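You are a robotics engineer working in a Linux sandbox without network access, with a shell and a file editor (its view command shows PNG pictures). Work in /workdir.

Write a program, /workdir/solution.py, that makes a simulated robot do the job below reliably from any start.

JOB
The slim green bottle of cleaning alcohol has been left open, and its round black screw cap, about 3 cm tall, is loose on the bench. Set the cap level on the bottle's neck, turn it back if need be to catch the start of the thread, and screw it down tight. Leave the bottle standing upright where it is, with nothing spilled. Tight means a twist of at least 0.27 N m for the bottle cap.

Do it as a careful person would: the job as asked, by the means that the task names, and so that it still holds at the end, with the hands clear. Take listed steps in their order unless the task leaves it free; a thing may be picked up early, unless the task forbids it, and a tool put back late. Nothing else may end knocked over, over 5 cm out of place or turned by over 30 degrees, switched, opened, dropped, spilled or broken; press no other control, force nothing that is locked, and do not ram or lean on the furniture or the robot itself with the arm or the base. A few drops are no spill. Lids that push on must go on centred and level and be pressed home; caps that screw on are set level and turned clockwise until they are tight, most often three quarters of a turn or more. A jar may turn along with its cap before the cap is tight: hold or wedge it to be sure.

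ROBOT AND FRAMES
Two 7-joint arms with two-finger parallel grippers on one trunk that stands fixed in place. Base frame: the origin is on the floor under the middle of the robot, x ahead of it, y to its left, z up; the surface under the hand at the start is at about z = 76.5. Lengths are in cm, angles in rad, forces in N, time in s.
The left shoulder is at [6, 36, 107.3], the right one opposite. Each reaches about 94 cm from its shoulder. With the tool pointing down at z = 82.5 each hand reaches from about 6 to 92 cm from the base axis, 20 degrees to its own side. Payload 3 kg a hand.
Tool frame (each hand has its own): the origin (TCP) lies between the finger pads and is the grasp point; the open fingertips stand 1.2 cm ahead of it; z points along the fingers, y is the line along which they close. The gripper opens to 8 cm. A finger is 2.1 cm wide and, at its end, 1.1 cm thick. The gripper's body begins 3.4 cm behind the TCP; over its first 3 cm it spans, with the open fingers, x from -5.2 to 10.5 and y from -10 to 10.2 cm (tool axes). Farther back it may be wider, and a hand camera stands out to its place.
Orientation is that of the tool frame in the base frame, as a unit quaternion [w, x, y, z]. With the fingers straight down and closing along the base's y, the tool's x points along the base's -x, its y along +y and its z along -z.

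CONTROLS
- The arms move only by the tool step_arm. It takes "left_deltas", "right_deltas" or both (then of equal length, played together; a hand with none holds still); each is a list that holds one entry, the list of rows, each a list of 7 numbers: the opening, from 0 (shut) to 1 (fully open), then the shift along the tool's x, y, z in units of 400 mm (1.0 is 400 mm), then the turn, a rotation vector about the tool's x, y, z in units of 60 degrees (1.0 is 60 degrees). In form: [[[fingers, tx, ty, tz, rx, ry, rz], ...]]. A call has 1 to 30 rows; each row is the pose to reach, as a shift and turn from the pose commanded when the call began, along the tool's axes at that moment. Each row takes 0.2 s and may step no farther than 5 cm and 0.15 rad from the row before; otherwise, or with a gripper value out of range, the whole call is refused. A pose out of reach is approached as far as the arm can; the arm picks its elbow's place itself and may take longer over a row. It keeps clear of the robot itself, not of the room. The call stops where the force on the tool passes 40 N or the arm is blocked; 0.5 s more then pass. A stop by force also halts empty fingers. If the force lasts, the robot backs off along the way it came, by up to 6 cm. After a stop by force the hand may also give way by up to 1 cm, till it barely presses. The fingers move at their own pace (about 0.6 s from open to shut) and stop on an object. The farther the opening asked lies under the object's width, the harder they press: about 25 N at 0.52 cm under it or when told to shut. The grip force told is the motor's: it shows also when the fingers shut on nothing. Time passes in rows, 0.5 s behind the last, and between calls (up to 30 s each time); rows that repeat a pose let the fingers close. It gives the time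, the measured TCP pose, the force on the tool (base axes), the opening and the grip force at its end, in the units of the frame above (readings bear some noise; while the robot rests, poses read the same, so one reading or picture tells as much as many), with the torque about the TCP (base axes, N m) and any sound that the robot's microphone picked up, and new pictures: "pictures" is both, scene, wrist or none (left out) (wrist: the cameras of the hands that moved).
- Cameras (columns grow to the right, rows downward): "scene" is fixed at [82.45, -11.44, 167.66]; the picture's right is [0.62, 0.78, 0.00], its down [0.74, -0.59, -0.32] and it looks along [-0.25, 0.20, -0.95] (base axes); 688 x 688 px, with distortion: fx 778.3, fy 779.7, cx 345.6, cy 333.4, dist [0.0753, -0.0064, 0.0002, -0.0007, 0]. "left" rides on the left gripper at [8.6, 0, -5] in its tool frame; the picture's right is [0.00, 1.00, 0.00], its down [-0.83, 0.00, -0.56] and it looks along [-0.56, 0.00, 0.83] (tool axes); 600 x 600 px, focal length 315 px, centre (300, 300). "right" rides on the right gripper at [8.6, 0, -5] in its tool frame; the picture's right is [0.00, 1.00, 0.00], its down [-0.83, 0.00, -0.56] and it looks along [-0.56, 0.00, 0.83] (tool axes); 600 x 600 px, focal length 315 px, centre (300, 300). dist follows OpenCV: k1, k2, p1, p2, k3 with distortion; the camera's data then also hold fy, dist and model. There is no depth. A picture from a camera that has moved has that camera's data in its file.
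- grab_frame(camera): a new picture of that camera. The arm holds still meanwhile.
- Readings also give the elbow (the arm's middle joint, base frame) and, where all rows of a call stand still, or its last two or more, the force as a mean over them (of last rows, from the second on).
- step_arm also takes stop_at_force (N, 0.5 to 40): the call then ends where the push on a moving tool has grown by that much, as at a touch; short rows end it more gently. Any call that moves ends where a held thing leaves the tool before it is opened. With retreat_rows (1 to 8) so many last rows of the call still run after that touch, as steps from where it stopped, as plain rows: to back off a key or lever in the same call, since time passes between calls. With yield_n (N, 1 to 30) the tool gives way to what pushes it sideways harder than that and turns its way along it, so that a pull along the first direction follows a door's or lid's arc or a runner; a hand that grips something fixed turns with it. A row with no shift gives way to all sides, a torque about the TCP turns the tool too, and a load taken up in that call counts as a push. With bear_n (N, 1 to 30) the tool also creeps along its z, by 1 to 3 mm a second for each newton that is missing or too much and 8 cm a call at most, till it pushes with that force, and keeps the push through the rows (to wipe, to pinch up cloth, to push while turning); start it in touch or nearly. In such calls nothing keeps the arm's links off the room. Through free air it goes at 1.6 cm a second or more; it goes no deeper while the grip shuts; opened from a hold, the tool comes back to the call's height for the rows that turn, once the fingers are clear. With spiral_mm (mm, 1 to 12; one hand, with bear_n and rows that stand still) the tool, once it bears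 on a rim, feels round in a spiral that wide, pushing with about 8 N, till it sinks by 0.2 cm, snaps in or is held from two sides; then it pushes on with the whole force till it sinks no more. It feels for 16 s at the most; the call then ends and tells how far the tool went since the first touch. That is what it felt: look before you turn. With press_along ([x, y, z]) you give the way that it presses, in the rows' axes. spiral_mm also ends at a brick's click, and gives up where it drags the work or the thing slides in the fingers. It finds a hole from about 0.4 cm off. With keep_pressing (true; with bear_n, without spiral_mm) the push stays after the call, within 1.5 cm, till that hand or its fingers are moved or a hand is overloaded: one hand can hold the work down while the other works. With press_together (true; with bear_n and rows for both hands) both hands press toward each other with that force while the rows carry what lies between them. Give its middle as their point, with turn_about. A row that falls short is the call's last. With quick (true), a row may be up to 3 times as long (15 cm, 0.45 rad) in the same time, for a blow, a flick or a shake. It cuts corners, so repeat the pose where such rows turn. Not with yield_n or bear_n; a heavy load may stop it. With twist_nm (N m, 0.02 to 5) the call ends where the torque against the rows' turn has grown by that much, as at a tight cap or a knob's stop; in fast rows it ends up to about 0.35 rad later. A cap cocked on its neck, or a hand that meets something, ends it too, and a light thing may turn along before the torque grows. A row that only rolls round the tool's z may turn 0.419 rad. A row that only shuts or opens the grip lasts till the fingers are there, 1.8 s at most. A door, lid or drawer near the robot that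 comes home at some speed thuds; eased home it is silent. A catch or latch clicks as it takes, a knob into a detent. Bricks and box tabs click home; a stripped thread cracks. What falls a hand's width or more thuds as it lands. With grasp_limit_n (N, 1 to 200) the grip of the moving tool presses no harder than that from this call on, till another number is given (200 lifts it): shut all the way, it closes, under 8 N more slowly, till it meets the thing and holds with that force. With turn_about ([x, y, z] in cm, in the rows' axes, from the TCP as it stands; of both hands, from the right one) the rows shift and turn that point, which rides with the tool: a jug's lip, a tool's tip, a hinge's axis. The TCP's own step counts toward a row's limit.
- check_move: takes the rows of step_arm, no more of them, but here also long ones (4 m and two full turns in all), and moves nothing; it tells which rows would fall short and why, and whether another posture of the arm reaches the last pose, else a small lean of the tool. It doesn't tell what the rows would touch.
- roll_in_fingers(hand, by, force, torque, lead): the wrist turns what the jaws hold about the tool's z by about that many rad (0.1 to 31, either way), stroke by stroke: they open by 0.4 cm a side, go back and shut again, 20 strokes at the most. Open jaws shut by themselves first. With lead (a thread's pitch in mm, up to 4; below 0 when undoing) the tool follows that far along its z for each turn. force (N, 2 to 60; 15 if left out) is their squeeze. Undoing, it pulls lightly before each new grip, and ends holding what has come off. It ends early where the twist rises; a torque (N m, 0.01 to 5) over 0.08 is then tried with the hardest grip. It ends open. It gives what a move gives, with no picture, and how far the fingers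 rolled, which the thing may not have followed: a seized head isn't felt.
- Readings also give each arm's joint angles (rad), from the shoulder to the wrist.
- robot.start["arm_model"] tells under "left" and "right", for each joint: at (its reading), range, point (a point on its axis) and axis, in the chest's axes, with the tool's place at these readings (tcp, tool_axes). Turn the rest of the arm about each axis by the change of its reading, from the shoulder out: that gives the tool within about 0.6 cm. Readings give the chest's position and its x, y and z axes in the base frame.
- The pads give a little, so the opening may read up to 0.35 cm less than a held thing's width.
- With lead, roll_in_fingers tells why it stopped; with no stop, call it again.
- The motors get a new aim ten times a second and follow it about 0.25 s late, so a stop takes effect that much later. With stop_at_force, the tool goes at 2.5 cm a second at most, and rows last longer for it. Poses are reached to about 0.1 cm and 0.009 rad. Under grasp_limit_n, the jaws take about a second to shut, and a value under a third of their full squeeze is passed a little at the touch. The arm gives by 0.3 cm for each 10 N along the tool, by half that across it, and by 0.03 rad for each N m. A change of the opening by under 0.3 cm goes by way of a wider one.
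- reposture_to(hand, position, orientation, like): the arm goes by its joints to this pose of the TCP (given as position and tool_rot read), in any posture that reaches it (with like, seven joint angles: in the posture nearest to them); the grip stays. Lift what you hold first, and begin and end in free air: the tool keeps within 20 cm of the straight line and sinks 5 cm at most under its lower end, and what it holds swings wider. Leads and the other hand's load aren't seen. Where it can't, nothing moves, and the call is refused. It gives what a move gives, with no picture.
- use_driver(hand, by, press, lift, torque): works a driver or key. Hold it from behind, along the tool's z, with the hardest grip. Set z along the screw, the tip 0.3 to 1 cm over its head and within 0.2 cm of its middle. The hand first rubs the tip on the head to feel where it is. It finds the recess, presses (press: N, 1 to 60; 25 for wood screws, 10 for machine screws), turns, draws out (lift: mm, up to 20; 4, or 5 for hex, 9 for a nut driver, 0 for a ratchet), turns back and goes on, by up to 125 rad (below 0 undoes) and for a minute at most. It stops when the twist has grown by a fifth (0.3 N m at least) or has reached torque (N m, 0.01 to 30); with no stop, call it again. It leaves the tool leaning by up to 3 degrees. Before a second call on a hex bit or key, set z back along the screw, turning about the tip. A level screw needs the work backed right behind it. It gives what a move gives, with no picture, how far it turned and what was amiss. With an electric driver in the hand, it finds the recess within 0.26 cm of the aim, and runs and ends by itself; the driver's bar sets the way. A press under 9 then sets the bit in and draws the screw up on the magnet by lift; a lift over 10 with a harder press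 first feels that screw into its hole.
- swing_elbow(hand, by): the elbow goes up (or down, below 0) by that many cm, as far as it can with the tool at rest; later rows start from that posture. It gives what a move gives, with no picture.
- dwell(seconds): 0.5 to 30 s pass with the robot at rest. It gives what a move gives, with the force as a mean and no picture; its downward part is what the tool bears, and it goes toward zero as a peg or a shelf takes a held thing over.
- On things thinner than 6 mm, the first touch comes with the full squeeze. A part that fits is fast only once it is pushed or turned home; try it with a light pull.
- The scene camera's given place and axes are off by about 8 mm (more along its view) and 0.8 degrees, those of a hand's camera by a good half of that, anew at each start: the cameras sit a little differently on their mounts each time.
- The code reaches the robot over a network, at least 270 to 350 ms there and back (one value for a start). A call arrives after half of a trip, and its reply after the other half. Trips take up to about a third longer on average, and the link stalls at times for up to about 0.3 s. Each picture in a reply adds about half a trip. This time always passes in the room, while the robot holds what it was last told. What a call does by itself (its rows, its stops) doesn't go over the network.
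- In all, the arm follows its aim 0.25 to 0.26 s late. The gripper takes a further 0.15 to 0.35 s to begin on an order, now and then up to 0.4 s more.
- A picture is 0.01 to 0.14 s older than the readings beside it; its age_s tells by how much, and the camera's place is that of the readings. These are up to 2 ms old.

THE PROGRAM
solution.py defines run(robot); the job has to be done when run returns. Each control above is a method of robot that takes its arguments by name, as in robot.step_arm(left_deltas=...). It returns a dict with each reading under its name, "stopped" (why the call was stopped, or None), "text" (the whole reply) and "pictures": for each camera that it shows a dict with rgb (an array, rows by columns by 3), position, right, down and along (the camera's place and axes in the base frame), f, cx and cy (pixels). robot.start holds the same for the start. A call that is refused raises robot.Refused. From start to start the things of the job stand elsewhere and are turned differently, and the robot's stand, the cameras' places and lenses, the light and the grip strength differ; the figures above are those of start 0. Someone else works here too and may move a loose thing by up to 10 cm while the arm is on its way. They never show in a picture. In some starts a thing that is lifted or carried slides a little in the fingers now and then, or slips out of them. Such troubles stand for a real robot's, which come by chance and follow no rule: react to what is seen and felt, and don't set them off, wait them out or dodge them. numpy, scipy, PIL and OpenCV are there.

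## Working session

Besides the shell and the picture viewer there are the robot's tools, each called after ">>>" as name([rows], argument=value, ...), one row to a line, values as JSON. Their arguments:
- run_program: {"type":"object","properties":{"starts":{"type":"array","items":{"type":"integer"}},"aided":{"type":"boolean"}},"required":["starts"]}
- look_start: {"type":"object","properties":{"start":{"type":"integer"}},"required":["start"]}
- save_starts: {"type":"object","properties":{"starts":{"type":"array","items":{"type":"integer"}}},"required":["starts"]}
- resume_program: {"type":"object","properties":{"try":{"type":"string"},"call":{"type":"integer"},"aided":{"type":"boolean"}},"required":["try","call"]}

Start 0 reads:
t: 0.0
left_position: [60.61, 31.78, 108.04]
left_tool_rot: [0.0, 0.0, 1.0, 0.0]
left_contact_force: [-0.4, -0.4, -0.5]
left_torque: [0.06, 0.0, -0.02]
left_width: 8.01
left_gripper_force: 0.0
left_joint angles: [0.075, -0.007, 0.002, 2.053, 0.0, 1.096, 0.077]
left_elbow: [14.19, 35.36, 139.27]
right_position: [65.67, -20.73, 107.35]
right_tool_rot: [0.0, 0.0, 1.0, 0.0]
right_contact_force: [0.5, -0.4, 0.3]
right_torque: [0.02, -0.01, 0.02]
right_width: 7.99
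right_gripper_force: 0.1
right_joint angles: [0.178, 0.202, 0.079, 1.799, -0.017, 1.14, 0.264]
right_elbow: [19.69, -32.58, 136.5]
chest position: [-0.0, 0.01, 107.3]
chest axes: [[1.0, -0.0002, 0.0], [0.0002, 1.0, 0.0], [0.0, 0.0, 1.0]]
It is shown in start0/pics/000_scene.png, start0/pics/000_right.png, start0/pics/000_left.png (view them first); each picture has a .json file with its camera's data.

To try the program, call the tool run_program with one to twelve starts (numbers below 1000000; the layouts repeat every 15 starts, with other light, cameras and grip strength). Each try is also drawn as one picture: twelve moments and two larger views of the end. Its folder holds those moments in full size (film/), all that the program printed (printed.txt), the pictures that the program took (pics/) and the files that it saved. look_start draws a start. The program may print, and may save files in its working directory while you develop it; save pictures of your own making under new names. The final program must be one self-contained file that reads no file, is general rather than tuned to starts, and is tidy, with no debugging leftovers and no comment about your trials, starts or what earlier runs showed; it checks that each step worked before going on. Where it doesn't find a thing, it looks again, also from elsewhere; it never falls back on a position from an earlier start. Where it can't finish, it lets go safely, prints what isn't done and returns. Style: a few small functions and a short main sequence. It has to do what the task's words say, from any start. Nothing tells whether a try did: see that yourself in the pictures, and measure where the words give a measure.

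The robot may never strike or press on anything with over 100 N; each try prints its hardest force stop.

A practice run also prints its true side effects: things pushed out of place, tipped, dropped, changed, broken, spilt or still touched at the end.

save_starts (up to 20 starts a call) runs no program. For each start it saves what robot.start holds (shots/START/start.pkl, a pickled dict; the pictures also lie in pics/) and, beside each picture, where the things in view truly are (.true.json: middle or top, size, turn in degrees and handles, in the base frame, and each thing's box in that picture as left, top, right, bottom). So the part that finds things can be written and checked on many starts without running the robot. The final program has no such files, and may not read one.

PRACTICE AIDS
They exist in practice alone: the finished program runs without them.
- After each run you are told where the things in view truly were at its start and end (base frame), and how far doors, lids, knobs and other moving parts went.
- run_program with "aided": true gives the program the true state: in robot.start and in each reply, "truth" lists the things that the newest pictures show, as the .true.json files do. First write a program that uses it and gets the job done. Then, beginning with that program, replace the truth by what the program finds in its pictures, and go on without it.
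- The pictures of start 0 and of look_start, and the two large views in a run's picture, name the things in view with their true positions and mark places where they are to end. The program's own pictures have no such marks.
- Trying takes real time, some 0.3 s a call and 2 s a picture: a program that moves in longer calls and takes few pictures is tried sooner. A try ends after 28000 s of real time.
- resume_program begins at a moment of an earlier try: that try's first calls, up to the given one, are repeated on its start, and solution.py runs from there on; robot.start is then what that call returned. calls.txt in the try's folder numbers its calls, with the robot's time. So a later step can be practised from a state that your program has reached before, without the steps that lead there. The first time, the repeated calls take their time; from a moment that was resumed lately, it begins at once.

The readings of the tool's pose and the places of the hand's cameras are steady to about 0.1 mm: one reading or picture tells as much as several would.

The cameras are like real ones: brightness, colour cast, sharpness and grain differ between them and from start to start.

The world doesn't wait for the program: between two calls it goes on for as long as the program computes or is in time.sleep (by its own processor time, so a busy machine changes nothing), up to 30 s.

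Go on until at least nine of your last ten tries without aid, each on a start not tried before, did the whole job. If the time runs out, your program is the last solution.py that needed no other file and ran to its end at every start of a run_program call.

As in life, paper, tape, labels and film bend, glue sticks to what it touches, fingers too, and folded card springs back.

```bash
cd /workdir; ls -laR . | head -50; cat start0/pics/*.json
```

```text
.:
total 16
drwxr-xr-x  4 agent agent 4096 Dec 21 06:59 .
drwxr-xr-x 22 root  root  4096 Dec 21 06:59 ..
drwxr-xr-x  2 agent agent 4096 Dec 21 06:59 pics
drwxr-xr-x  3 agent agent 4096 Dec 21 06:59 start0

./pics:
total 8
drwxr-xr-x 2 agent agent 4096 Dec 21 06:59 .
drwxr-xr-x 4 agent agent 4096 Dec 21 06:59 ..

./start0:
total 12
drwxr-xr-x 3 agent agent 4096 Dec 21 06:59 .
drwxr-xr-x 4 agent agent 4096 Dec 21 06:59 ..
drwxr-xr-x 2 agent agent 4096 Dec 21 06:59 pics

./start0/pics:
total 1692
drwxr-xr-x 2 agent agent   4096 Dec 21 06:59 .
drwxr-xr-x 3 agent agent   4096 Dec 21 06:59 ..
-rw-r--r-- 1 agent agent    193 Jan  1  1970 000_left.json
-rw-r--r-- 1 agent agent 512323 Jan  1  1970 000_left.png
-rw-r--r-- 1 agent agent    196 Jan  1  1970 000_right.json
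-rw-r--r-- 1 agent agent 521913 Jan  1  1970 000_right.png
-rw-r--r-- 1 agent agent    275 Jan  1  1970 000_scene.json
-rw-r--r-- 1 agent agent 668656 Jan  1  1970 000_scene.png
{"position": [51.97, 31.77, 113.03], "right": [0.0008, 1.0, -0.0001], "down": [0.827, -0.0007, 0.5623], "along": [0.5623, -0.0005, -0.827], "f": 314.8, "cx": 300.0, "cy": 300.0, "age_s": 0.033}{"position": [56.97, -20.72, 112.37], "right": [0.0009, 1.0, -0.0001], "down": [0.8268, -0.0007, 0.5625], "along": [0.5625, -0.0006, -0.8268], "f": 314.8, "cx": 300.0, "cy": 300.0, "age_s": 0.049}{"position": [82.45, -11.44, 167.66], "right": [0.6215, 0.7834, 0.0], "down": [0.7409, -0.5878, -0.3248], "along": [-0.2545, 0.2019, -0.9458], "f": 778.3, "cx": 345.6, "cy": 333.4, "fy": 779.7, "dist": [0.0753, -0.0064, 0.0002, -0.0007, 0], "model": "radial", "age_s": 0.049}
```

View /workdir/start0/pics/000_scene.png

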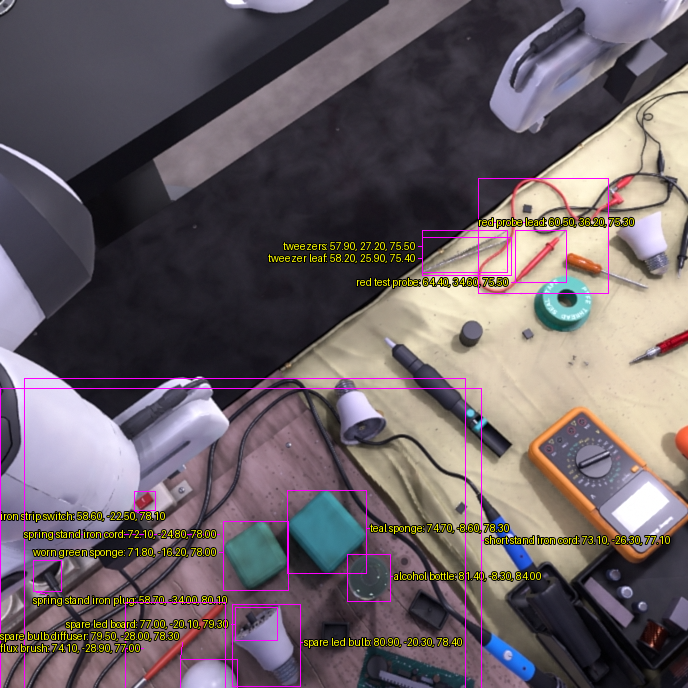

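View /workdir/start0/pics/000_right.png

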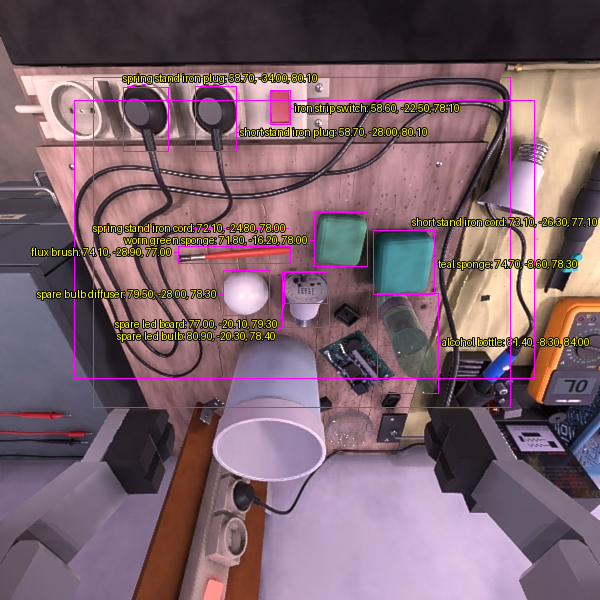

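View /workdir/start0/pics/000_left.png

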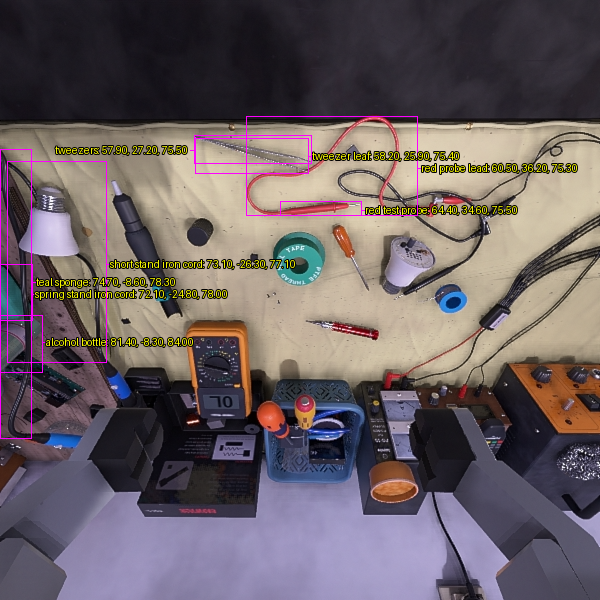

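>>> save_starts(starts=[0,1,2,3,4,5,6,7,8,9,10,11,12,13,14])

```text
shots/0: start.pkl, pics/000_scene.true.json, pics/000_right.true.json, pics/000_left.true.json
shots/1: start.pkl, pics/000_scene.true.json, pics/000_right.true.json, pics/000_left.true.json
shots/2: start.pkl, pics/000_scene.true.json, pics/000_right.true.json, pics/000_left.true.json
shots/3: start.pkl, pics/000_scene.true.json, pics/000_right.true.json, pics/000_left.true.json
shots/4: start.pkl, pics/000_scene.true.json, pics/000_right.true.json, pics/000_left.true.json
shots/5: start.pkl, pics/000_scene.true.json, pics/000_right.true.json, pics/000_left.true.json
shots/6: start.pkl, pics/000_scene.true.json, pics/000_right.true.json, pics/000_left.true.json
shots/7: start.pkl, pics/000_scene.true.json, pics/000_right.true.json, pics/000_left.true.json
shots/8: start.pkl, pics/000_scene.true.json, pics/000_right.true.json, pics/000_left.true.json
shots/9: start.pkl, pics/000_scene.true.json, pics/000_right.true.json, pics/000_left.true.json
shots/10: start.pkl, pics/000_scene.true.json, pics/000_right.true.json, pics/000_left.true.json
shots/11: start.pkl, pics/000_scene.true.json, pics/000_right.true.json, pics/000_left.true.json
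shots/12: start.pkl, pics/000_scene.true.json, pics/000_right.true.json, pics/000_left.true.json
shots/13: start.pkl, pics/000_scene.true.json, pics/000_right.true.json, pics/000_left.true.json
shots/14: start.pkl, pics/000_scene.true.json, pics/000_right.true.json, pics/000_left.true.json
```

```bash
cd /workdir; ls shots/0 shots/0/pics; cat shots/0/pics/000_scene.true.json; echo; cat shots/0/pics/000_left.true.json; python3 -c "
import pickle
d=pickle.load(open('shots/0/start.pkl','rb'))
for k,v in d.items():
    if k=='pictures':
        for c,p in v.items(): print(c,{a:(b if a!='rgb' else b.shape) for a,b in p.items()})
    else: print(k,repr(v))
"; nproc; python3 -V; pip list 2>/dev/null
```

```text
shots/0:
pics
start.pkl

shots/0/pics:
000_left.json
000_left.png
000_left.true.json
000_right.json
000_right.png
000_right.true.json
000_scene.json
000_scene.png
000_scene.true.json
{"time_s": 0.0, "things": [{"name": "alcohol bottle", "centre": [81.4, -8.3, 84.0], "size": [4.1, 4.1, 15.0], "yaw": 169.0, "tilt": 0, "foot_top_z": [76.5, 91.5], "box": [347, 554, 390, 601]}, {"name": "short stand iron plug", "centre": [58.7, -28.0, 80.1], "size": [3.4, 3.4, 4.2], "yaw": 90.0, "tilt": 0, "foot_top_z": [78.0, 82.2]}, {"name": "iron strip switch", "centre": [58.6, -22.5, 78.1], "moves": "turns", "axis": [0.0, 1.0, 0.0], "pivot": [58.7, -22.5, 77.8], "now": -12.0, "shut_open": [-12.0, 12.0], "box": [134, 491, 155, 510]}, {"name": "worn green sponge", "centre": [71.8, -16.2, 78.0], "corners": [[74.7, -14.2, 78.3], [69.4, -13.6, 78.3], [68.9, -18.3, 78.3], [74.2, -18.8, 78.3]], "top_z": 79.5, "box": [223, 521, 288, 590]}, {"name": "spring stand iron cord", "centre": [72.1, -24.8, 78.0], "corners": [[91.2, -42.4, 76.8], [89.8, -4.0, 89.3], [57.8, -0.6, 75.5], [68.2, -43.1, 76.8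]], "top_z": 89.7, "box": [24, 378, 465, 695]}, {"name": "spring stand iron plug", "centre": [58.7, -34.0, 80.1], "size": [3.4, 3.4, 4.2], "yaw": 90.0, "tilt": 0, "foot_top_z": [78.0, 82.2], "box": [33, 560, 61, 591]}, {"name": "spare led board", "centre": [77.0, -20.1, 79.3], "size": [5.3, 5.2, 1.4], "yaw": -93.0, "tilt": 77, "foot_top_z": [76.6, 82.0], "box": [235, 607, 277, 640]}, {"name": "short stand iron cord", "centre": [73.1, -26.3, 77.1], "corners": [[95.5, -43.0, 76.7], [82.1, 6.2, 83.3], [59.1, -0.9, 75.2], [68.1, -46.0, 76.7]], "top_z": 83.4, "box": [0, 388, 481, 696]}, {"name": "flux brush", "centre": [74.1, -28.9, 77.0], "size": [13.8, 1.0, 1.0], "yaw": -85.0, "tilt": 0, "foot_top_z": [76.5, 77.5], "box": [125, 602, 225, 693]}, {"name": "spare led bulb", "centre": [80.9, -20.3, 78.4], "size": [5.8, 5.7, 7.3], "yaw": -93.0, "tilt": 77, "foot_top_z": [74.9, 82.0], "box": [232, 604, 300, 686]}, {"name": "teal sponge", "centre": [74.7, -8.6, 78.3], "corners": [[78.2, -11.2, 78.7], [77.8, -5.6, 78.7], [71.2, -6.1, 78.7], [71.6, -11.6, 78.7]], "top_z": 80.1, "box": [287, 490, 366, 573]}, {"name": "red test probe", "centre": [64.4, 34.6, 75.5], "size": [9.7, 1.3, 1.1], "yaw": 97.0, "tilt": 2, "foot_top_z": [74.7, 76.3], "box": [515, 230, 566, 282]}, {"name": "spare bulb diffuser", "centre": [79.5, -28.0, 78.3], "size": [5.8, 5.5, 3.7], "yaw": -90.0, "tilt": 0, "foot_top_z": [76.5, 80.2], "box": [180, 659, 237, 692]}, {"name": "red probe lead", "centre": [60.5, 36.2, 75.3], "corners": [[64.2, 26.5, 75.2], [64.5, 46.2, 75.4], [55.5, 41.4, 75.2], [61.7, 26.4, 75.2]], "top_z": 75.9, "box": [478, 178, 608, 293]}, {"name": "tweezer leaf", "centre": [58.2, 25.9, 75.4], "moves": "turns", "axis": [0.0, 0.0, 1.0], "pivot": [56.7, 21.1, 75.4], "now": -0.0, "shut_open": [0.0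, 4.0], "box": [422, 237, 511, 275]}, {"name": "tweezers", "centre": [57.9, 27.2, 75.5], "size": [12.5, 0.6, 1.0], "yaw": 76.0, "tilt": 0, "foot_top_z": [75.0, 76.0], "box": [422, 230, 507, 272]}]}
{"time_s": 0.0, "things": [{"name": "alcohol bottle", "centre": [81.4, -8.3, 84.0], "size": [4.1, 4.1, 15.0], "yaw": 169.0, "tilt": 0, "foot_top_z": [76.5, 91.5], "box": [0, 315, 42, 372]}, {"name": "short stand iron plug", "centre": [58.7, -28.0, 80.1], "size": [3.4, 3.4, 4.2], "yaw": 90.0, "tilt": 0, "foot_top_z": [78.0, 82.2]}, {"name": "iron strip switch", "centre": [58.6, -22.5, 78.1], "moves": "turns", "axis": [0.0, 1.0, 0.0], "pivot": [58.7, -22.5, 77.8], "now": -12.0, "shut_open": [-12.0, 12.0]}, {"name": "worn green sponge", "centre": [71.8, -16.2, 78.0], "corners": [[74.7, -14.2, 78.3], [69.4, -13.6, 78.3], [68.9, -18.3, 78.3], [74.2, -18.8, 78.3]], "top_z": 79.5}, {"name": "spring stand iron cord", "centre": [72.1, -24.8, 78.0], "corners": [[91.2, -42.4, 76.8], [89.8, -4.0, 89.3], [57.8, -0.6, 75.5], [68.2, -43.1, 76.8]], "top_z": 89.7, "box": [0, 149, 31, 438]}, {"name": "spring stand iron plug", "centre": [58.7, -34.0, 80.1], "size": [3.4, 3.4, 4.2], "yaw": 90.0, "tilt": 0, "foot_top_z": [78.0, 82.2]}, {"name": "spare led board", "centre": [77.0, -20.1, 79.3], "size": [5.3, 5.2, 1.4], "yaw": -93.0, "tilt": 77, "foot_top_z": [76.6, 82.0]}, {"name": "short stand iron cord", "centre": [73.1, -26.3, 77.1], "corners": [[95.5, -43.0, 76.7], [82.1, 6.2, 83.3], [59.1, -0.9, 75.2], [68.1, -46.0, 76.7]], "top_z": 83.4, "box": [7, 161, 106, 362]}, {"name": "flux brush", "centre": [74.1, -28.9, 77.0], "size": [13.8, 1.0, 1.0], "yaw": -85.0, "tilt": 0, "foot_top_z": [76.5, 77.5]}, {"name": "spare led bulb", "centre": [80.9, -20.3, 78.4], "size": [5.8, 5.7, 7.3], "yaw": -93.0,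 "tilt": 77, "foot_top_z": [74.9, 82.0]}, {"name": "teal sponge", "centre": [74.7, -8.6, 78.3], "corners": [[78.2, -11.2, 78.7], [77.8, -5.6, 78.7], [71.2, -6.1, 78.7], [71.6, -11.6, 78.7]], "top_z": 80.1, "box": [0, 264, 32, 320]}, {"name": "red test probe", "centre": [64.4, 34.6, 75.5], "size": [9.7, 1.3, 1.1], "yaw": 97.0, "tilt": 2, "foot_top_z": [74.7, 76.3], "box": [280, 201, 361, 215]}, {"name": "spare bulb diffuser", "centre": [79.5, -28.0, 78.3], "size": [5.8, 5.5, 3.7], "yaw": -90.0, "tilt": 0, "foot_top_z": [76.5, 80.2]}, {"name": "red probe lead", "centre": [60.5, 36.2, 75.3], "corners": [[64.2, 26.5, 75.2], [64.5, 46.2, 75.4], [55.5, 41.4, 75.2], [61.7, 26.4, 75.2]], "top_z": 75.9, "box": [246, 116, 417, 215]}, {"name": "tweezer leaf", "centre": [58.2, 25.9, 75.4], "moves": "turns", "axis": [0.0, 0.0, 1.0], "pivot": [56.7, 21.1, 75.4], "now": -0.0, "shut_open": [0.0, 4.0], "box": [195, 138, 308, 173]}, {"name": "tweezers", "centre": [57.9, 27.2, 75.5], "size": [12.5, 0.6, 1.0], "yaw": 76.0, "tilt": 0, "foot_top_z": [75.0, 76.0], "box": [194, 135, 311, 163]}]}stopped None
text 't: 0.0\nleft_position: [60.61, 31.78, 108.04]\nleft_tool_rot: [0.0, 0.0, 1.0, 0.0]\nleft_contact_force: [-0.4, -0.4, -0.5]\nleft_torque: [0.06, 0.0, -0.02]\nleft_width: 8.01\nleft_gripper_force: 0.0\nleft_joint angles: [0.075, -0.007, 0.002, 2.053, 0.0, 1.096, 0.077]\nleft_elbow: [14.19, 35.36, 139.27]\nright_position: [65.67, -20.73, 107.35]\nright_tool_rot: [0.0, 0.0, 1.0, 0.0]\nright_contact_force: [0.5, -0.4, 0.3]\nright_torque: [0.02, -0.01, 0.02]\nright_width: 7.99\nright_gripper_force: 0.1\nright_joint angles: [0.178, 0.202, 0.079, 1.799, -0.017, 1.14, 0.264]\nright_elbow: [19.69, -32.58, 136.5]\nchest position: [-0.0, 0.01, 107.3]\nchest axes: [[1.0, -0.0002, 0.0], [0.0002, 1.0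, 0.0], [0.0, 0.0, 1.0]]'
t 0.0
left_position [60.61, 31.78, 108.04]
left_tool_rot [0.0, 0.0, 1.0, 0.0]
left_contact_force [-0.4, -0.4, -0.5]
left_torque [0.06, 0.0, -0.02]
left_width 8.01
left_gripper_force 0.0
left_joint angles [0.075, -0.007, 0.002, 2.053, 0.0, 1.096, 0.077]
left_elbow [14.19, 35.36, 139.27]
right_position [65.67, -20.73, 107.35]
right_tool_rot [0.0, 0.0, 1.0, 0.0]
right_contact_force [0.5, -0.4, 0.3]
right_torque [0.02, -0.01, 0.02]
right_width 7.99
right_gripper_force 0.1
right_joint angles [0.178, 0.202, 0.079, 1.799, -0.017, 1.14, 0.264]
right_elbow [19.69, -32.58, 136.5]
chest position [-0.0, 0.01, 107.3]
chest axes [[1.0, -0.0002, 0.0], [0.0002, 1.0, 0.0], [0.0, 0.0, 1.0]]
scene {'position': array([ 82.45, -11.44, 167.66]), 'right': array([0.6215, 0.7834, 0.    ]), 'down': array([ 0.7409, -0.5878, -0.3248]), 'along': array([-0.2545,  0.2019, -0.9458]), 'f': 778.3, 'cx': 345.6, 'cy': 333.4, 'fy': 779.7, 'dist': array([ 0.0753, -0.0064,  0.0002, -0.0007,  0.    ]), 'model': 'radial', 'age_s': 0.049, 'rgb': (688, 688, 3)}
right {'position': array([ 56.97, -20.72, 112.37]), 'right': array([ 9.e-04,  1.e+00, -1.e-04]), 'down': array([ 8.268e-01, -7.000e-04,  5.625e-01]), 'along': array([ 5.625e-01, -6.000e-04, -8.268e-01]), 'f': 314.8, 'cx': 300.0, 'cy': 300.0, 'age_s': 0.049, 'rgb': (600, 600, 3)}
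left {'position': array([ 51.97,  31.77, 113.03]), 'right': array([ 8.e-04,  1.e+00, -1.e-04]), 'down': array([ 8.270e-01, -7.000e-04,  5.623e-01]), 'along': array([ 5.623e-01, -5.000e-04, -8.270e-01]), 'f': 314.8, 'cx': 300.0, 'cy': 300.0, 'age_s': 0.033, 'rgb': (600, 600, 3)}
arm_model {'left': {'at': [0.07505, -0.00716, 0.00192, 2.05268, 0.0, 1.09589, 0.07679], 'range': [[-2.86234, 2.86234], [-1.72788, 1.72788], [-2.86234, 2.86234], [0.10472, 3.03687], [-2.86234, 2.86234], [-0.57596, 3.12414], [-3.64774, 2.07694]], 'point': [[6.0, 36.0, 0.0], [6.0, 36.0, 0.0], [5.78, 36.02, 31.6], [14.0, 35.38, 31.66], [51.81, 32.46, 21.44], [51.81, 32.46, 21.44], [60.59, 31.79, 10.74]], 'axis': [[0.0, 0.0, -1.0], [0.075, 0.9972, 0.0], [0.0071, -0.0005, -1.0], [0.077, 0.997, 0.0], [-0.8867, 0.0684, 0.4572], [0.077, 0.997, 0.0], [-0.0001, 0.0, 1.0]], 'slides': [False, False, False, False, False, False, False], 'tcp': [60.59, 31.79, 0.74], 'tool_axes': [[-1.0, 0.0002, -0.0001], [0.0002, 1.0, 0.0], [0.0001, 0.0, -1.0]]}, 'right': {'at': [0.1775, 0.20316, 0.07941, 1.79909, -0.01763, 1.13987, 0.26285], 'range': [[-2.86234, 2.86234], [-1.72788, 1.72788], [-2.86234, 2.86234], [0.10472, 3.03687], [-2.86234, 2.86234], [-0.57596, 3.12414], [-3.64774, 2.07694]], 'point': [[6.0, -36.0, 0.0], [6.0, -36.0, 0.0], [12.28, -34.87, 30.95], [20.09, -32.81, 29.29], [57.15, -22.99, 20.75], [57.15, -22.99, 20.75], [65.65, -20.71, 10.05]], 'axis': [[0.0, 0.0, 1.0], [-0.1766, 0.9843, 0.0], [0.1987, 0.0356, 0.9794], [-0.2525, 0.9675, 0.016], [0.8775, 0.2359, -0.4176], [-0.2596, 0.9657, 0.0], [0.0001, 0.0001, -1.0]], 'slides': [False, False, False, False, False, False, False], 'tcp': [65.65, -20.71, 0.05], 'tool_axes': [[-1.0, 0.0003, -0.0001], [0.0003, 1.0, 0.0001], [0.0001, 0.0001, -1.0]]}}
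2
Python 3.13.15
```

```bash
cd /workdir; cat > ov.py <<'E'
import pickle, json, numpy as np, cv2, glob
from PIL import Image
names=set()
for s in range(15):
    d=pickle.load(open(f'shots/{s}/start.pkl','rb'))
    print(s, d['left_position'], d['right_position'], d['chest position'], d['pictures']['scene']['position'], d['pictures']['scene']['along'], d['pictures']['scene']['f'], d['pictures']['scene']['rgb'].shape, d['left_tool_rot'],d['right_tool_rot'])
    for c in ['scene','left','right']:
        t=json.load(open(f'shots/{s}/pics/000_{c}.true.json'))
        for th in t['things']:
            names.add(th['name'])
            if 'alc' in th['name'] or 'cap' in th['name']: print('    ',c,th)
print(names)
E
python3 ov.py; python3 -c "import cv2,scipy,numpy;print(cv2.__version__,scipy.__version__,numpy.__version__)"; python3 -c "import torch"; python3 -c "import sklearn"; python3 -c "import matplotlib"; free -g; which gcc g++ cc
```

```text
0 [60.61, 31.78, 108.04] [65.67, -20.73, 107.35] [-0.0, 0.01, 107.3] [ 82.45 -11.44 167.66] [-0.2545  0.2019 -0.9458] 778.3 (688, 688, 3) [0.0, 0.0, 1.0, 0.0] [0.0, 0.0, 1.0, 0.0]
     scene {'name': 'alcohol bottle', 'centre': [81.4, -8.3, 84.0], 'size': [4.1, 4.1, 15.0], 'yaw': 169.0, 'tilt': 0, 'foot_top_z': [76.5, 91.5], 'box': [347, 554, 390, 601]}
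     left {'name': 'alcohol bottle', 'centre': [81.4, -8.3, 84.0], 'size': [4.1, 4.1, 15.0], 'yaw': 169.0, 'tilt': 0, 'foot_top_z': [76.5, 91.5], 'box': [0, 315, 42, 372]}
     right {'name': 'alcohol bottle', 'centre': [81.4, -8.3, 84.0], 'size': [4.1, 4.1, 15.0], 'yaw': 169.0, 'tilt': 0, 'foot_top_z': [76.5, 91.5], 'box': [377, 293, 438, 393]}
1 [52.25, 32.93, 106.09] [64.82, -13.21, 115.23] [-0.0, 0.0, 107.32] [6.9990e+01 1.2000e-01 1.7143e+02] [-0.2202  0.1201 -0.968 ] 830.6 (688, 688, 3) [0.0, 0.0, 1.0, 0.0] [0.0, 0.0, 1.0, 0.0]
     scene {'name': 'alcohol bottle', 'centre': [71.6, -1.8, 84.0], 'size': [4.1, 4.1, 15.0], 'yaw': 178.0, 'tilt': 0, 'foot_top_z': [76.5, 91.5], 'box': [308, 565, 352, 613]}
     scene {'name': 'bottle cap', 'centre': [57.0, 25.0, 76.5], 'size': [2.5, 2.5, 3.0], 'yaw': -90.0, 'tilt': 0, 'foot_top_z': [75.0, 78.0], 'box': [463, 336, 489, 364]}
     left {'name': 'alcohol bottle', 'centre': [71.6, -1.8, 84.0], 'size': [4.1, 4.1, 15.0], 'yaw': 178.0, 'tilt': 0, 'foot_top_z': [76.5, 91.5], 'box': [0, 314, 60, 393]}
     left {'name': 'bottle cap', 'centre': [57.0, 25.0, 76.5], 'size': [2.5, 2.5, 3.0], 'yaw': -90.0, 'tilt': 0, 'foot_top_z': [75.0, 78.0], 'box': [213, 206, 241, 237]}
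     right {'name': 'alcohol bottle', 'centre': [71.6, -1.8, 84.0], 'size': [4.1, 4.1, 15.0], 'yaw': 178.0, 'tilt': 0, 'foot_top_z': [76.5, 91.5], 'box': [365, 206, 418, 277]}
     right {'name': 'bottle cap', 'centre': [57.0, 25.0, 76.5], 'size': [2.5, 2.5, 3.0], 'yaw': -90.0, 'tilt': 0, 'foot_top_z': [75.0, 78.0]}
2 [56.22, 25.35, 105.12] [61.61, -23.32, 106.31] [-0.01, 0.01, 107.31] [ 72.12  -6.78 169.64] [-0.2535  0.1318 -0.9583] 797.4 (688, 688, 3) [0.0, 0.0, 1.0, 0.0] [0.0, 0.0, 1.0, 0.0]
     scene {'name': 'alcohol bottle', 'centre': [71.5, -6.6, 84.0], 'size': [4.1, 4.1, 15.0], 'yaw': 35.0, 'tilt': 0, 'foot_top_z': [76.5, 91.5], 'box': [322, 547, 364, 591]}
     scene {'name': 'bottle cap', 'centre': [57.0, 20.0, 76.5], 'size': [2.5, 2.5, 3.0], 'yaw': -90.0, 'tilt': 0, 'foot_top_z': [75.0, 78.0], 'box': [473, 337, 497, 363]}
     left {'name': 'alcohol bottle', 'centre': [71.5, -6.6, 84.0], 'size': [4.1, 4.1, 15.0], 'yaw': 35.0, 'tilt': 0, 'foot_top_z': [76.5, 91.5], 'box': [0, 292, 74, 382]}
     left {'name': 'bottle cap', 'centre': [57.0, 20.0, 76.5], 'size': [2.5, 2.5, 3.0], 'yaw': -90.0, 'tilt': 0, 'foot_top_z': [75.0, 78.0], 'box': [234, 178, 261, 209]}
     right {'name': 'alcohol bottle', 'centre': [71.5, -6.6, 84.0], 'size': [4.1, 4.1, 15.0], 'yaw': 35.0, 'tilt': 0, 'foot_top_z': [76.5, 91.5], 'box': [420, 252, 507, 355]}
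     right {'name': 'bottle cap', 'centre': [57.0, 20.0, 76.5], 'size': [2.5, 2.5, 3.0], 'yaw': -90.0, 'tilt': 0, 'foot_top_z': [75.0, 78.0]}
3 [49.25, 30.41, 115.29] [56.02, -14.58, 107.3] [-0.01, -0.01, 107.3] [ 79.43   1.63 169.19] [-0.2715  0.1052 -0.9567] 818.4 (688, 688, 3) [0.0, 0.0, 1.0, 0.0] [0.0, 0.0, 1.0, 0.0]
     scene {'name': 'alcohol bottle', 'centre': [76.8, -1.8, 84.0], 'size': [4.1, 4.1, 15.0], 'yaw': -109.0, 'tilt': 0, 'foot_top_z': [76.5, 91.5], 'box': [269, 540, 315, 585]}
     left {'name': 'alcohol bottle', 'centre': [76.8, -1.8, 84.0], 'size': [4.1, 4.1, 15.0], 'yaw': -109.0, 'tilt': 0, 'foot_top_z': [76.5, 91.5], 'box': [64, 324, 132, 404]}
     right {'name': 'alcohol bottle', 'centre': [76.8, -1.8, 84.0], 'size': [4.1, 4.1, 15.0], 'yaw': -109.0, 'tilt': 0, 'foot_top_z': [76.5, 91.5], 'box': [374, 321, 428, 421]}
4 [55.49, 18.87, 106.5] [56.37, -25.94, 105.51] [0.0, 0.02, 107.31] [ 67.81 -18.04 170.54] [-0.2073  0.2154 -0.9543] 795.2 (688, 688, 3) [0.0, 0.0, 1.0, 0.0] [0.0, 0.0, 1.0, 0.0]
     scene {'name': 'alcohol bottle', 'centre': [71.3, -12.7, 84.0], 'size': [4.1, 4.1, 15.0], 'yaw': -72.0, 'tilt': 0, 'foot_top_z': [76.5, 91.5], 'box': [376, 565, 423, 610]}
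     scene {'name': 'bottle cap', 'centre': [57.0, 15.0, 76.5], 'size': [2.5, 2.5, 3.0], 'yaw': -90.0, 'tilt': 0, 'foot_top_z': [75.0, 78.0], 'box': [449, 320, 473, 346]}
     left {'name': 'alcohol bottle', 'centre': [71.3, -12.7, 84.0], 'size': [4.1, 4.1, 15.0], 'yaw': -72.0, 'tilt': 0, 'foot_top_z': [76.5, 91.5], 'box': [0, 294, 81, 385]}
     left {'name': 'bottle cap', 'centre': [57.0, 15.0, 76.5], 'size': [2.5, 2.5, 3.0], 'yaw': -90.0, 'tilt': 0, 'foot_top_z': [75.0, 78.0], 'box': [251, 183, 277, 213]}
     right {'name': 'alcohol bottle', 'centre': [71.3, -12.7, 84.0], 'size': [4.1, 4.1, 15.0], 'yaw': -72.0, 'tilt': 0, 'foot_top_z': [76.5, 91.5], 'box': [386, 297, 457, 405]}
     right {'name': 'bottle cap', 'centre': [57.0, 15.0, 76.5], 'size': [2.5, 2.5, 3.0], 'yaw': -90.0, 'tilt': 0, 'foot_top_z': [75.0, 78.0]}
5 [52.01, 18.1, 112.56] [52.92, -23.82, 113.17] [0.0, -0.01, 107.3] [ 66.24  -7.62 208.97] [-0.051   0.0971 -0.994 ] 928.5 (688, 688, 3) [0.0, 0.0, 1.0, 0.0] [0.0, 0.0, 1.0, 0.0]
     scene {'name': 'alcohol bottle', 'centre': [76.2, -8.1, 84.0], 'size': [4.1, 4.1, 15.0], 'yaw': 98.0, 'tilt': 0, 'foot_top_z': [76.5, 91.5], 'box': [399, 450, 435, 484]}
     scene {'name': 'bottle cap', 'centre': [62.0, 20.0, 76.5], 'size': [2.5, 2.5, 3.0], 'yaw': -90.0, 'tilt': 0, 'foot_top_z': [75.0, 78.0], 'box': [405, 234, 425, 254]}
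     left {'name': 'alcohol bottle', 'centre': [76.2, -8.1, 84.0], 'size': [4.1, 4.1, 15.0], 'yaw': 98.0, 'tilt': 0, 'foot_top_z': [76.5, 91.5], 'box': [84, 318, 151, 403]}
     left {'name': 'bottle cap', 'centre': [62.0, 20.0, 76.5], 'size': [2.5, 2.5, 3.0], 'yaw': -90.0, 'tilt': 0, 'foot_top_z': [75.0, 78.0], 'box': [304, 234, 322, 259]}
     right {'name': 'alcohol bottle', 'centre': [76.2, -8.1, 84.0], 'size': [4.1, 4.1, 15.0], 'yaw': 98.0, 'tilt': 0, 'foot_top_z': [76.5, 91.5], 'box': [385, 314, 433, 394]}
     right {'name': 'bottle cap', 'centre': [62.0, 20.0, 76.5], 'size': [2.5, 2.5, 3.0], 'yaw': -90.0, 'tilt': 0, 'foot_top_z': [75.0, 78.0], 'box': [595, 230, 600, 243]}
6 [48.86, 27.91, 115.4] [51.3, -15.28, 114.87] [0.0, -0.01, 107.31] [ 77.54 -10.98 167.1 ] [-0.2506  0.2127 -0.9444] 790.1 (688, 688, 3) [0.0, 0.0, 1.0, 0.0] [0.0, 0.0, 1.0, 0.0]
     scene {'name': 'alcohol bottle', 'centre': [76.3, -6.8, 84.0], 'size': [4.1, 4.1, 15.0], 'yaw': -74.0, 'tilt': 0, 'foot_top_z': [76.5, 91.5], 'box': [363, 559, 407, 607]}
     scene {'name': 'bottle cap', 'centre': [62.0, 20.0, 76.5], 'size': [2.5, 2.5, 3.0], 'yaw': -90.0, 'tilt': 0, 'foot_top_z': [75.0, 78.0], 'box': [460, 329, 483, 355]}
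     left {'name': 'alcohol bottle', 'centre': [76.3, -6.8, 84.0], 'size': [4.1, 4.1, 15.0], 'yaw': -74.0, 'tilt': 0, 'foot_top_z': [76.5, 91.5], 'box': [44, 320, 116, 399]}
     left {'name': 'bottle cap', 'centre': [62.0, 20.0, 76.5], 'size': [2.5, 2.5, 3.0], 'yaw': -90.0, 'tilt': 0, 'foot_top_z': [75.0, 78.0], 'box': [237, 244, 256, 267]}
     right {'name': 'alcohol bottle', 'centre': [76.3, -6.8, 84.0], 'size': [4.1, 4.1, 15.0], 'yaw': -74.0, 'tilt': 0, 'foot_top_z': [76.5, 91.5], 'box': [337, 314, 372, 388]}
     right {'name': 'bottle cap', 'centre': [62.0, 20.0, 76.5], 'size': [2.5, 2.5, 3.0], 'yaw': -90.0, 'tilt': 0, 'foot_top_z': [75.0, 78.0], 'box': [517, 231, 546, 254]}
7 [62.22, 29.18, 115.42] [58.59, -22.42, 109.0] [0.0, 0.02, 107.31] [ 73.46  -3.9  172.23] [-0.2625  0.1396 -0.9548] 843.2 (688, 688, 3) [0.0, 0.0, 1.0, 0.0] [0.0, 0.0, 1.0, 0.0]
     scene {'name': 'alcohol bottle', 'centre': [71.3, -1.9, 84.0], 'size': [4.1, 4.1, 15.0], 'yaw': -122.0, 'tilt': 0, 'foot_top_z': [76.5, 91.5], 'box': [328, 543, 370, 589]}
     scene {'name': 'bottle cap', 'centre': [57.0, 25.0, 76.5], 'size': [2.5, 2.5, 3.0], 'yaw': -90.0, 'tilt': 0, 'foot_top_z': [75.0, 78.0], 'box': [478, 333, 504, 360]}
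     left {'name': 'alcohol bottle', 'centre': [71.3, -1.9, 84.0], 'size': [4.1, 4.1, 15.0], 'yaw': -122.0, 'tilt': 0, 'foot_top_z': [76.5, 91.5], 'box': [4, 220, 104, 293]}
     left {'name': 'bottle cap', 'centre': [57.0, 25.0, 76.5], 'size': [2.5, 2.5, 3.0], 'yaw': -90.0, 'tilt': 0, 'foot_top_z': [75.0, 78.0], 'box': [256, 110, 279, 136]}
     right {'name': 'alcohol bottle', 'centre': [71.3, -1.9, 84.0], 'size': [4.1, 4.1, 15.0], 'yaw': -122.0, 'tilt': 0, 'foot_top_z': [76.5, 91.5], 'box': [435, 270, 517, 362]}
     right {'name': 'bottle cap', 'centre': [57.0, 25.0, 76.5], 'size': [2.5, 2.5, 3.0], 'yaw': -90.0, 'tilt': 0, 'foot_top_z': [75.0, 78.0]}
8 [50.2, 21.44, 114.12] [49.84, -12.69, 114.86] [-0.01, 0.01, 107.3] [ 80.39  -5.18 168.57] [-0.1422  0.1319 -0.981 ] 928.5 (688, 688, 3) [0.0, 0.0, 1.0, 0.0] [0.0, 0.0, 1.0, 0.0]
     scene {'name': 'alcohol bottle', 'centre': [81.8, -2.7, 84.0], 'size': [4.1, 4.1, 15.0], 'yaw': -164.0, 'tilt': 0, 'foot_top_z': [76.5, 91.5], 'box': [341, 506, 391, 555]}
     scene {'name': 'bottle cap', 'centre': [67.0, 25.0, 76.5], 'size': [2.5, 2.5, 3.0], 'yaw': -90.0, 'tilt': 0, 'foot_top_z': [75.0, 78.0], 'box': [445, 222, 473, 254]}
     left {'name': 'alcohol bottle', 'centre': [81.8, -2.7, 84.0], 'size': [4.1, 4.1, 15.0], 'yaw': -164.0, 'tilt': 0, 'foot_top_z': [76.5, 91.5], 'box': [127, 345, 177, 409]}
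     left {'name': 'bottle cap', 'centre': [67.0, 25.0, 76.5], 'size': [2.5, 2.5, 3.0], 'yaw': -90.0, 'tilt': 0, 'foot_top_z': [75.0, 78.0], 'box': [314, 271, 331, 294]}
     right {'name': 'alcohol bottle', 'centre': [81.8, -2.7, 84.0], 'size': [4.1, 4.1, 15.0], 'yaw': -164.0, 'tilt': 0, 'foot_top_z': [76.5, 91.5], 'box': [342, 343, 376, 419]}
     right {'name': 'bottle cap', 'centre': [67.0, 25.0, 76.5], 'size': [2.5, 2.5, 3.0], 'yaw': -90.0, 'tilt': 0, 'foot_top_z': [75.0, 78.0], 'box': [519, 267, 547, 289]}
9 [49.84, 27.38, 111.68] [51.51, -25.38, 105.39] [-0.02, 0.02, 107.29] [ 73.93  -3.42 209.98] [-0.1016  0.0731 -0.9921] 928.5 (688, 688, 3) [0.0, 0.0, 1.0, 0.0] [0.0, 0.0, 1.0, 0.0]
     scene {'name': 'alcohol bottle', 'centre': [81.6, -9.2, 84.0], 'size': [4.1, 4.1, 15.0], 'yaw': -90.0, 'tilt': 0, 'foot_top_z': [76.5, 91.5], 'box': [337, 509, 368, 546]}
     left {'name': 'alcohol bottle', 'centre': [81.6, -9.2, 84.0], 'size': [4.1, 4.1, 15.0], 'yaw': -90.0, 'tilt': 0, 'foot_top_z': [76.5, 91.5], 'box': [27, 354, 103, 441]}
     right {'name': 'alcohol bottle', 'centre': [81.6, -9.2, 84.0], 'size': [4.1, 4.1, 15.0], 'yaw': -90.0, 'tilt': 0, 'foot_top_z': [76.5, 91.5], 'box': [390, 376, 436, 482]}
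10 [50.79, 20.54, 107.5] [49.25, -22.16, 115.54] [0.01, -0.0, 107.29] [ 76.07  -2.87 207.05] [-0.1627  0.0783 -0.9836] 928.5 (688, 688, 3) [0.0, 0.0, 1.0, 0.0] [0.0, 0.0, 1.0, 0.0]
     scene {'name': 'alcohol bottle', 'centre': [76.2, -6.4, 84.0], 'size': [4.1, 4.1, 15.0], 'yaw': 71.0, 'tilt': 0, 'foot_top_z': [76.5, 91.5], 'box': [307, 512, 341, 545]}
     scene {'name': 'bottle cap', 'centre': [62.0, 20.0, 76.5], 'size': [2.5, 2.5, 3.0], 'yaw': -90.0, 'tilt': 0, 'foot_top_z': [75.0, 78.0], 'box': [442, 345, 462, 365]}
     left {'name': 'alcohol bottle', 'centre': [76.2, -6.4, 84.0], 'size': [4.1, 4.1, 15.0], 'yaw': 71.0, 'tilt': 0, 'foot_top_z': [76.5, 91.5], 'box': [52, 343, 135, 449]}
     left {'name': 'bottle cap', 'centre': [62.0, 20.0, 76.5], 'size': [2.5, 2.5, 3.0], 'yaw': -90.0, 'tilt': 0, 'foot_top_z': [75.0, 78.0], 'box': [284, 256, 304, 284]}
     right {'name': 'alcohol bottle', 'centre': [76.2, -6.4, 84.0], 'size': [4.1, 4.1, 15.0], 'yaw': 71.0, 'tilt': 0, 'foot_top_z': [76.5, 91.5], 'box': [380, 324, 423, 399]}
     right {'name': 'bottle cap', 'centre': [62.0, 20.0, 76.5], 'size': [2.5, 2.5, 3.0], 'yaw': -90.0, 'tilt': 0, 'foot_top_z': [75.0, 78.0], 'box': [562, 245, 593, 268]}
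11 [49.92, 26.87, 114.25] [56.46, -15.95, 105.01] [0.01, 0.01, 107.31] [ 77.8   -4.67 204.57] [-0.1815  0.1214 -0.9759] 928.5 (688, 688, 3) [0.0, 0.0, 1.0, 0.0] [0.0, 0.0, 1.0, 0.0]
     scene {'name': 'alcohol bottle', 'centre': [76.6, -4.2, 84.0], 'size': [4.1, 4.1, 15.0], 'yaw': -90.0, 'tilt': 0, 'foot_top_z': [76.5, 91.5], 'box': [331, 514, 364, 549]}
     left {'name': 'alcohol bottle', 'centre': [76.6, -4.2, 84.0], 'size': [4.1, 4.1, 15.0], 'yaw': -90.0, 'tilt': 0, 'foot_top_z': [76.5, 91.5], 'box': [65, 323, 134, 402]}
     right {'name': 'alcohol bottle', 'centre': [76.6, -4.2, 84.0], 'size': [4.1, 4.1, 15.0], 'yaw': -90.0, 'tilt': 0, 'foot_top_z': [76.5, 91.5], 'box': [369, 331, 425, 438]}
12 [52.36, 23.13, 106.81] [54.65, -24.1, 113.47] [-0.0, -0.0, 107.29] [ 76.81  -9.76 170.68] [-0.2391  0.1772 -0.9547] 794.4 (688, 688, 3) [0.0, 0.0, 1.0, 0.0] [0.0, 0.0, 1.0, 0.0]
     scene {'name': 'alcohol bottle', 'centre': [76.6, -9.2, 84.0], 'size': [4.1, 4.1, 15.0], 'yaw': -90.0, 'tilt': 0, 'foot_top_z': [76.5, 91.5], 'box': [325, 576, 367, 621]}
     scene {'name': 'bottle cap', 'centre': [62.0, 20.0, 76.5], 'size': [2.5, 2.5, 3.0], 'yaw': -90.0, 'tilt': 0, 'foot_top_z': [75.0, 78.0], 'box': [455, 336, 478, 362]}
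     left {'name': 'alcohol bottle', 'centre': [76.6, -9.2, 84.0], 'size': [4.1, 4.1, 15.0], 'yaw': -90.0, 'tilt': 0, 'foot_top_z': [76.5, 91.5], 'box': [7, 340, 101, 441]}
     left {'name': 'bottle cap', 'centre': [62.0, 20.0, 76.5], 'size': [2.5, 2.5, 3.0], 'yaw': -90.0, 'tilt': 0, 'foot_top_z': [75.0, 78.0], 'box': [266, 245, 288, 274]}
     right {'name': 'alcohol bottle', 'centre': [76.6, -9.2, 84.0], 'size': [4.1, 4.1, 15.0], 'yaw': -90.0, 'tilt': 0, 'foot_top_z': [76.5, 91.5], 'box': [379, 301, 427, 382]}
     right {'name': 'bottle cap', 'centre': [62.0, 20.0, 76.5], 'size': [2.5, 2.5, 3.0], 'yaw': -90.0, 'tilt': 0, 'foot_top_z': [75.0, 78.0]}
13 [51.74, 19.51, 111.14] [64.07, -22.28, 115.22] [0.01, -0.0, 107.3] [ 70.19  -9.06 172.51] [-0.1625  0.169  -0.9721] 802.1 (688, 688, 3) [0.0, 0.0, 1.0, 0.0] [0.0, 0.0, 1.0, 0.0]
     scene {'name': 'alcohol bottle', 'centre': [76.6, -9.2, 84.0], 'size': [4.1, 4.1, 15.0], 'yaw': -90.0, 'tilt': 0, 'foot_top_z': [76.5, 91.5], 'box': [373, 572, 417, 620]}
     scene {'name': 'bottle cap', 'centre': [62.0, 20.0, 76.5], 'size': [2.5, 2.5, 3.0], 'yaw': -90.0, 'tilt': 0, 'foot_top_z': [75.0, 78.0], 'box': [452, 312, 476, 337]}
     left {'name': 'alcohol bottle', 'centre': [76.6, -9.2, 84.0], 'size': [4.1, 4.1, 15.0], 'yaw': -90.0, 'tilt': 0, 'foot_top_z': [76.5, 91.5], 'box': [55, 329, 132, 419]}
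     left {'name': 'bottle cap', 'centre': [62.0, 20.0, 76.5], 'size': [2.5, 2.5, 3.0], 'yaw': -90.0, 'tilt': 0, 'foot_top_z': [75.0, 78.0], 'box': [290, 238, 310, 264]}
     right {'name': 'alcohol bottle', 'centre': [76.6, -9.2, 84.0], 'size': [4.1, 4.1, 15.0], 'yaw': -90.0, 'tilt': 0, 'foot_top_z': [76.5, 91.5], 'box': [377, 236, 430, 313]}
     right {'name': 'bottle cap', 'centre': [62.0, 20.0, 76.5], 'size': [2.5, 2.5, 3.0], 'yaw': -90.0, 'tilt': 0, 'foot_top_z': [75.0, 78.0]}
14 [46.58, 22.46, 113.53] [56.63, -17.36, 107.55] [-0.01, 0.0, 107.28] [ 82.32 -11.1  166.01] [-0.187   0.2243 -0.9564] 928.5 (688, 688, 3) [0.0, 0.0, 1.0, 0.0] [0.0, 0.0, 1.0, 0.0]
     scene {'name': 'alcohol bottle', 'centre': [76.6, -9.2, 84.0], 'size': [4.1, 4.1, 15.0], 'yaw': -90.0, 'tilt': 0, 'foot_top_z': [76.5, 91.5], 'box': [283, 523, 335, 580]}
     left {'name': 'alcohol bottle', 'centre': [76.6, -9.2, 84.0], 'size': [4.1, 4.1, 15.0], 'yaw': -90.0, 'tilt': 0, 'foot_top_z': [76.5, 91.5], 'box': [66, 341, 133, 422]}
     right {'name': 'alcohol bottle', 'centre': [76.6, -9.2, 84.0], 'size': [4.1, 4.1, 15.0], 'yaw': -90.0, 'tilt': 0, 'foot_top_z': [76.5, 91.5], 'box': [337, 317, 381, 413]}
{'worn green sponge', 'spare led board', 'alcohol bottle', 'plastic tub', 'driver chip', 'iron strip switch', 'red test probe', 'desoldering pump', 'black probe lead', 'pump plunger', 'broken plug shell', 'spare bulb diffuser', 'faulty led bulb', 'amber screwdriver', 'short stand iron cord', 'faulty led board', 'bridge rectifier', 'spring stand iron plug', 'pump release button', 'teal sponge', 'thread seal tape spool', 'spring stand iron cord', 'tweezer leaf', 'flux brush', 'spare led bulb', 'red probe lead', 'empty bulb housing', 'multimeter dial', 'tweezers', 'bottle cap', 'short stand iron plug'}
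4.12.0 1.16.1 2.3.5
               total        used        free      shared  buff/cache   available
Mem:               3           0           3           0           0           3
Swap:              0           0           0Traceback (most recent call last):
  File "<string>", line 1, in <module>
    import torch
ModuleNotFoundError: No module named 'torch'
Traceback (most recent call last):
  File "<string>", line 1, in <module>
    import sklearn
ModuleNotFoundError: No module named 'sklearn'
Traceback (most recent call last):
  File "<string>", line 1, in <module>
    import matplotlib
ModuleNotFoundError: No module named 'matplotlib'
which: no gcc in (/usr/local/sbin:/usr/local/bin:/usr/sbin:/usr/bin:/sbin:/bin)
which: no g++ in (/usr/local/sbin:/usr/local/bin:/usr/sbin:/usr/bin:/sbin:/bin)
which: no cc in (/usr/local/sbin:/usr/local/bin:/usr/sbin:/usr/bin:/sbin:/bin)
```

```bash
cd /workdir; cat > mont.py <<'E'
import cv2, numpy as np, sys
def mont(files, cols, size=None, out='m.png'):
    ims=[cv2.imread(f) if isinstance(f,str) else f for f in files]
    if size: ims=[cv2.resize(i,size,interpolation=cv2.INTER_AREA if i.shape[1]>size[0] else cv2.INTER_CUBIC) for i in ims]
    while len(ims)%cols: ims.append(np.zeros_like(ims[0]))
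    cv2.imwrite(out,np.vstack([np.hstack(ims[i:i+cols]) for i in range(0,len(ims),cols)]))
E
mkdir -p v; python3 -c "
from mont import *
mont([f'shots/{s}/pics/000_scene.png' for s in range(0,6)],3,None,'v/s0.png')
mont([f'shots/{s}/pics/000_scene.png' for s in range(6,15)],3,(600,600),'v/s1.png')
mont([f'shots/{s}/pics/000_left.png' for s in range(0,9)],3,None,'v/l0.png')
mont([f'shots/{s}/pics/000_right.png' for s in range(0,9)],3,None,'v/r0.png')
"
```

```text
(no output)
```

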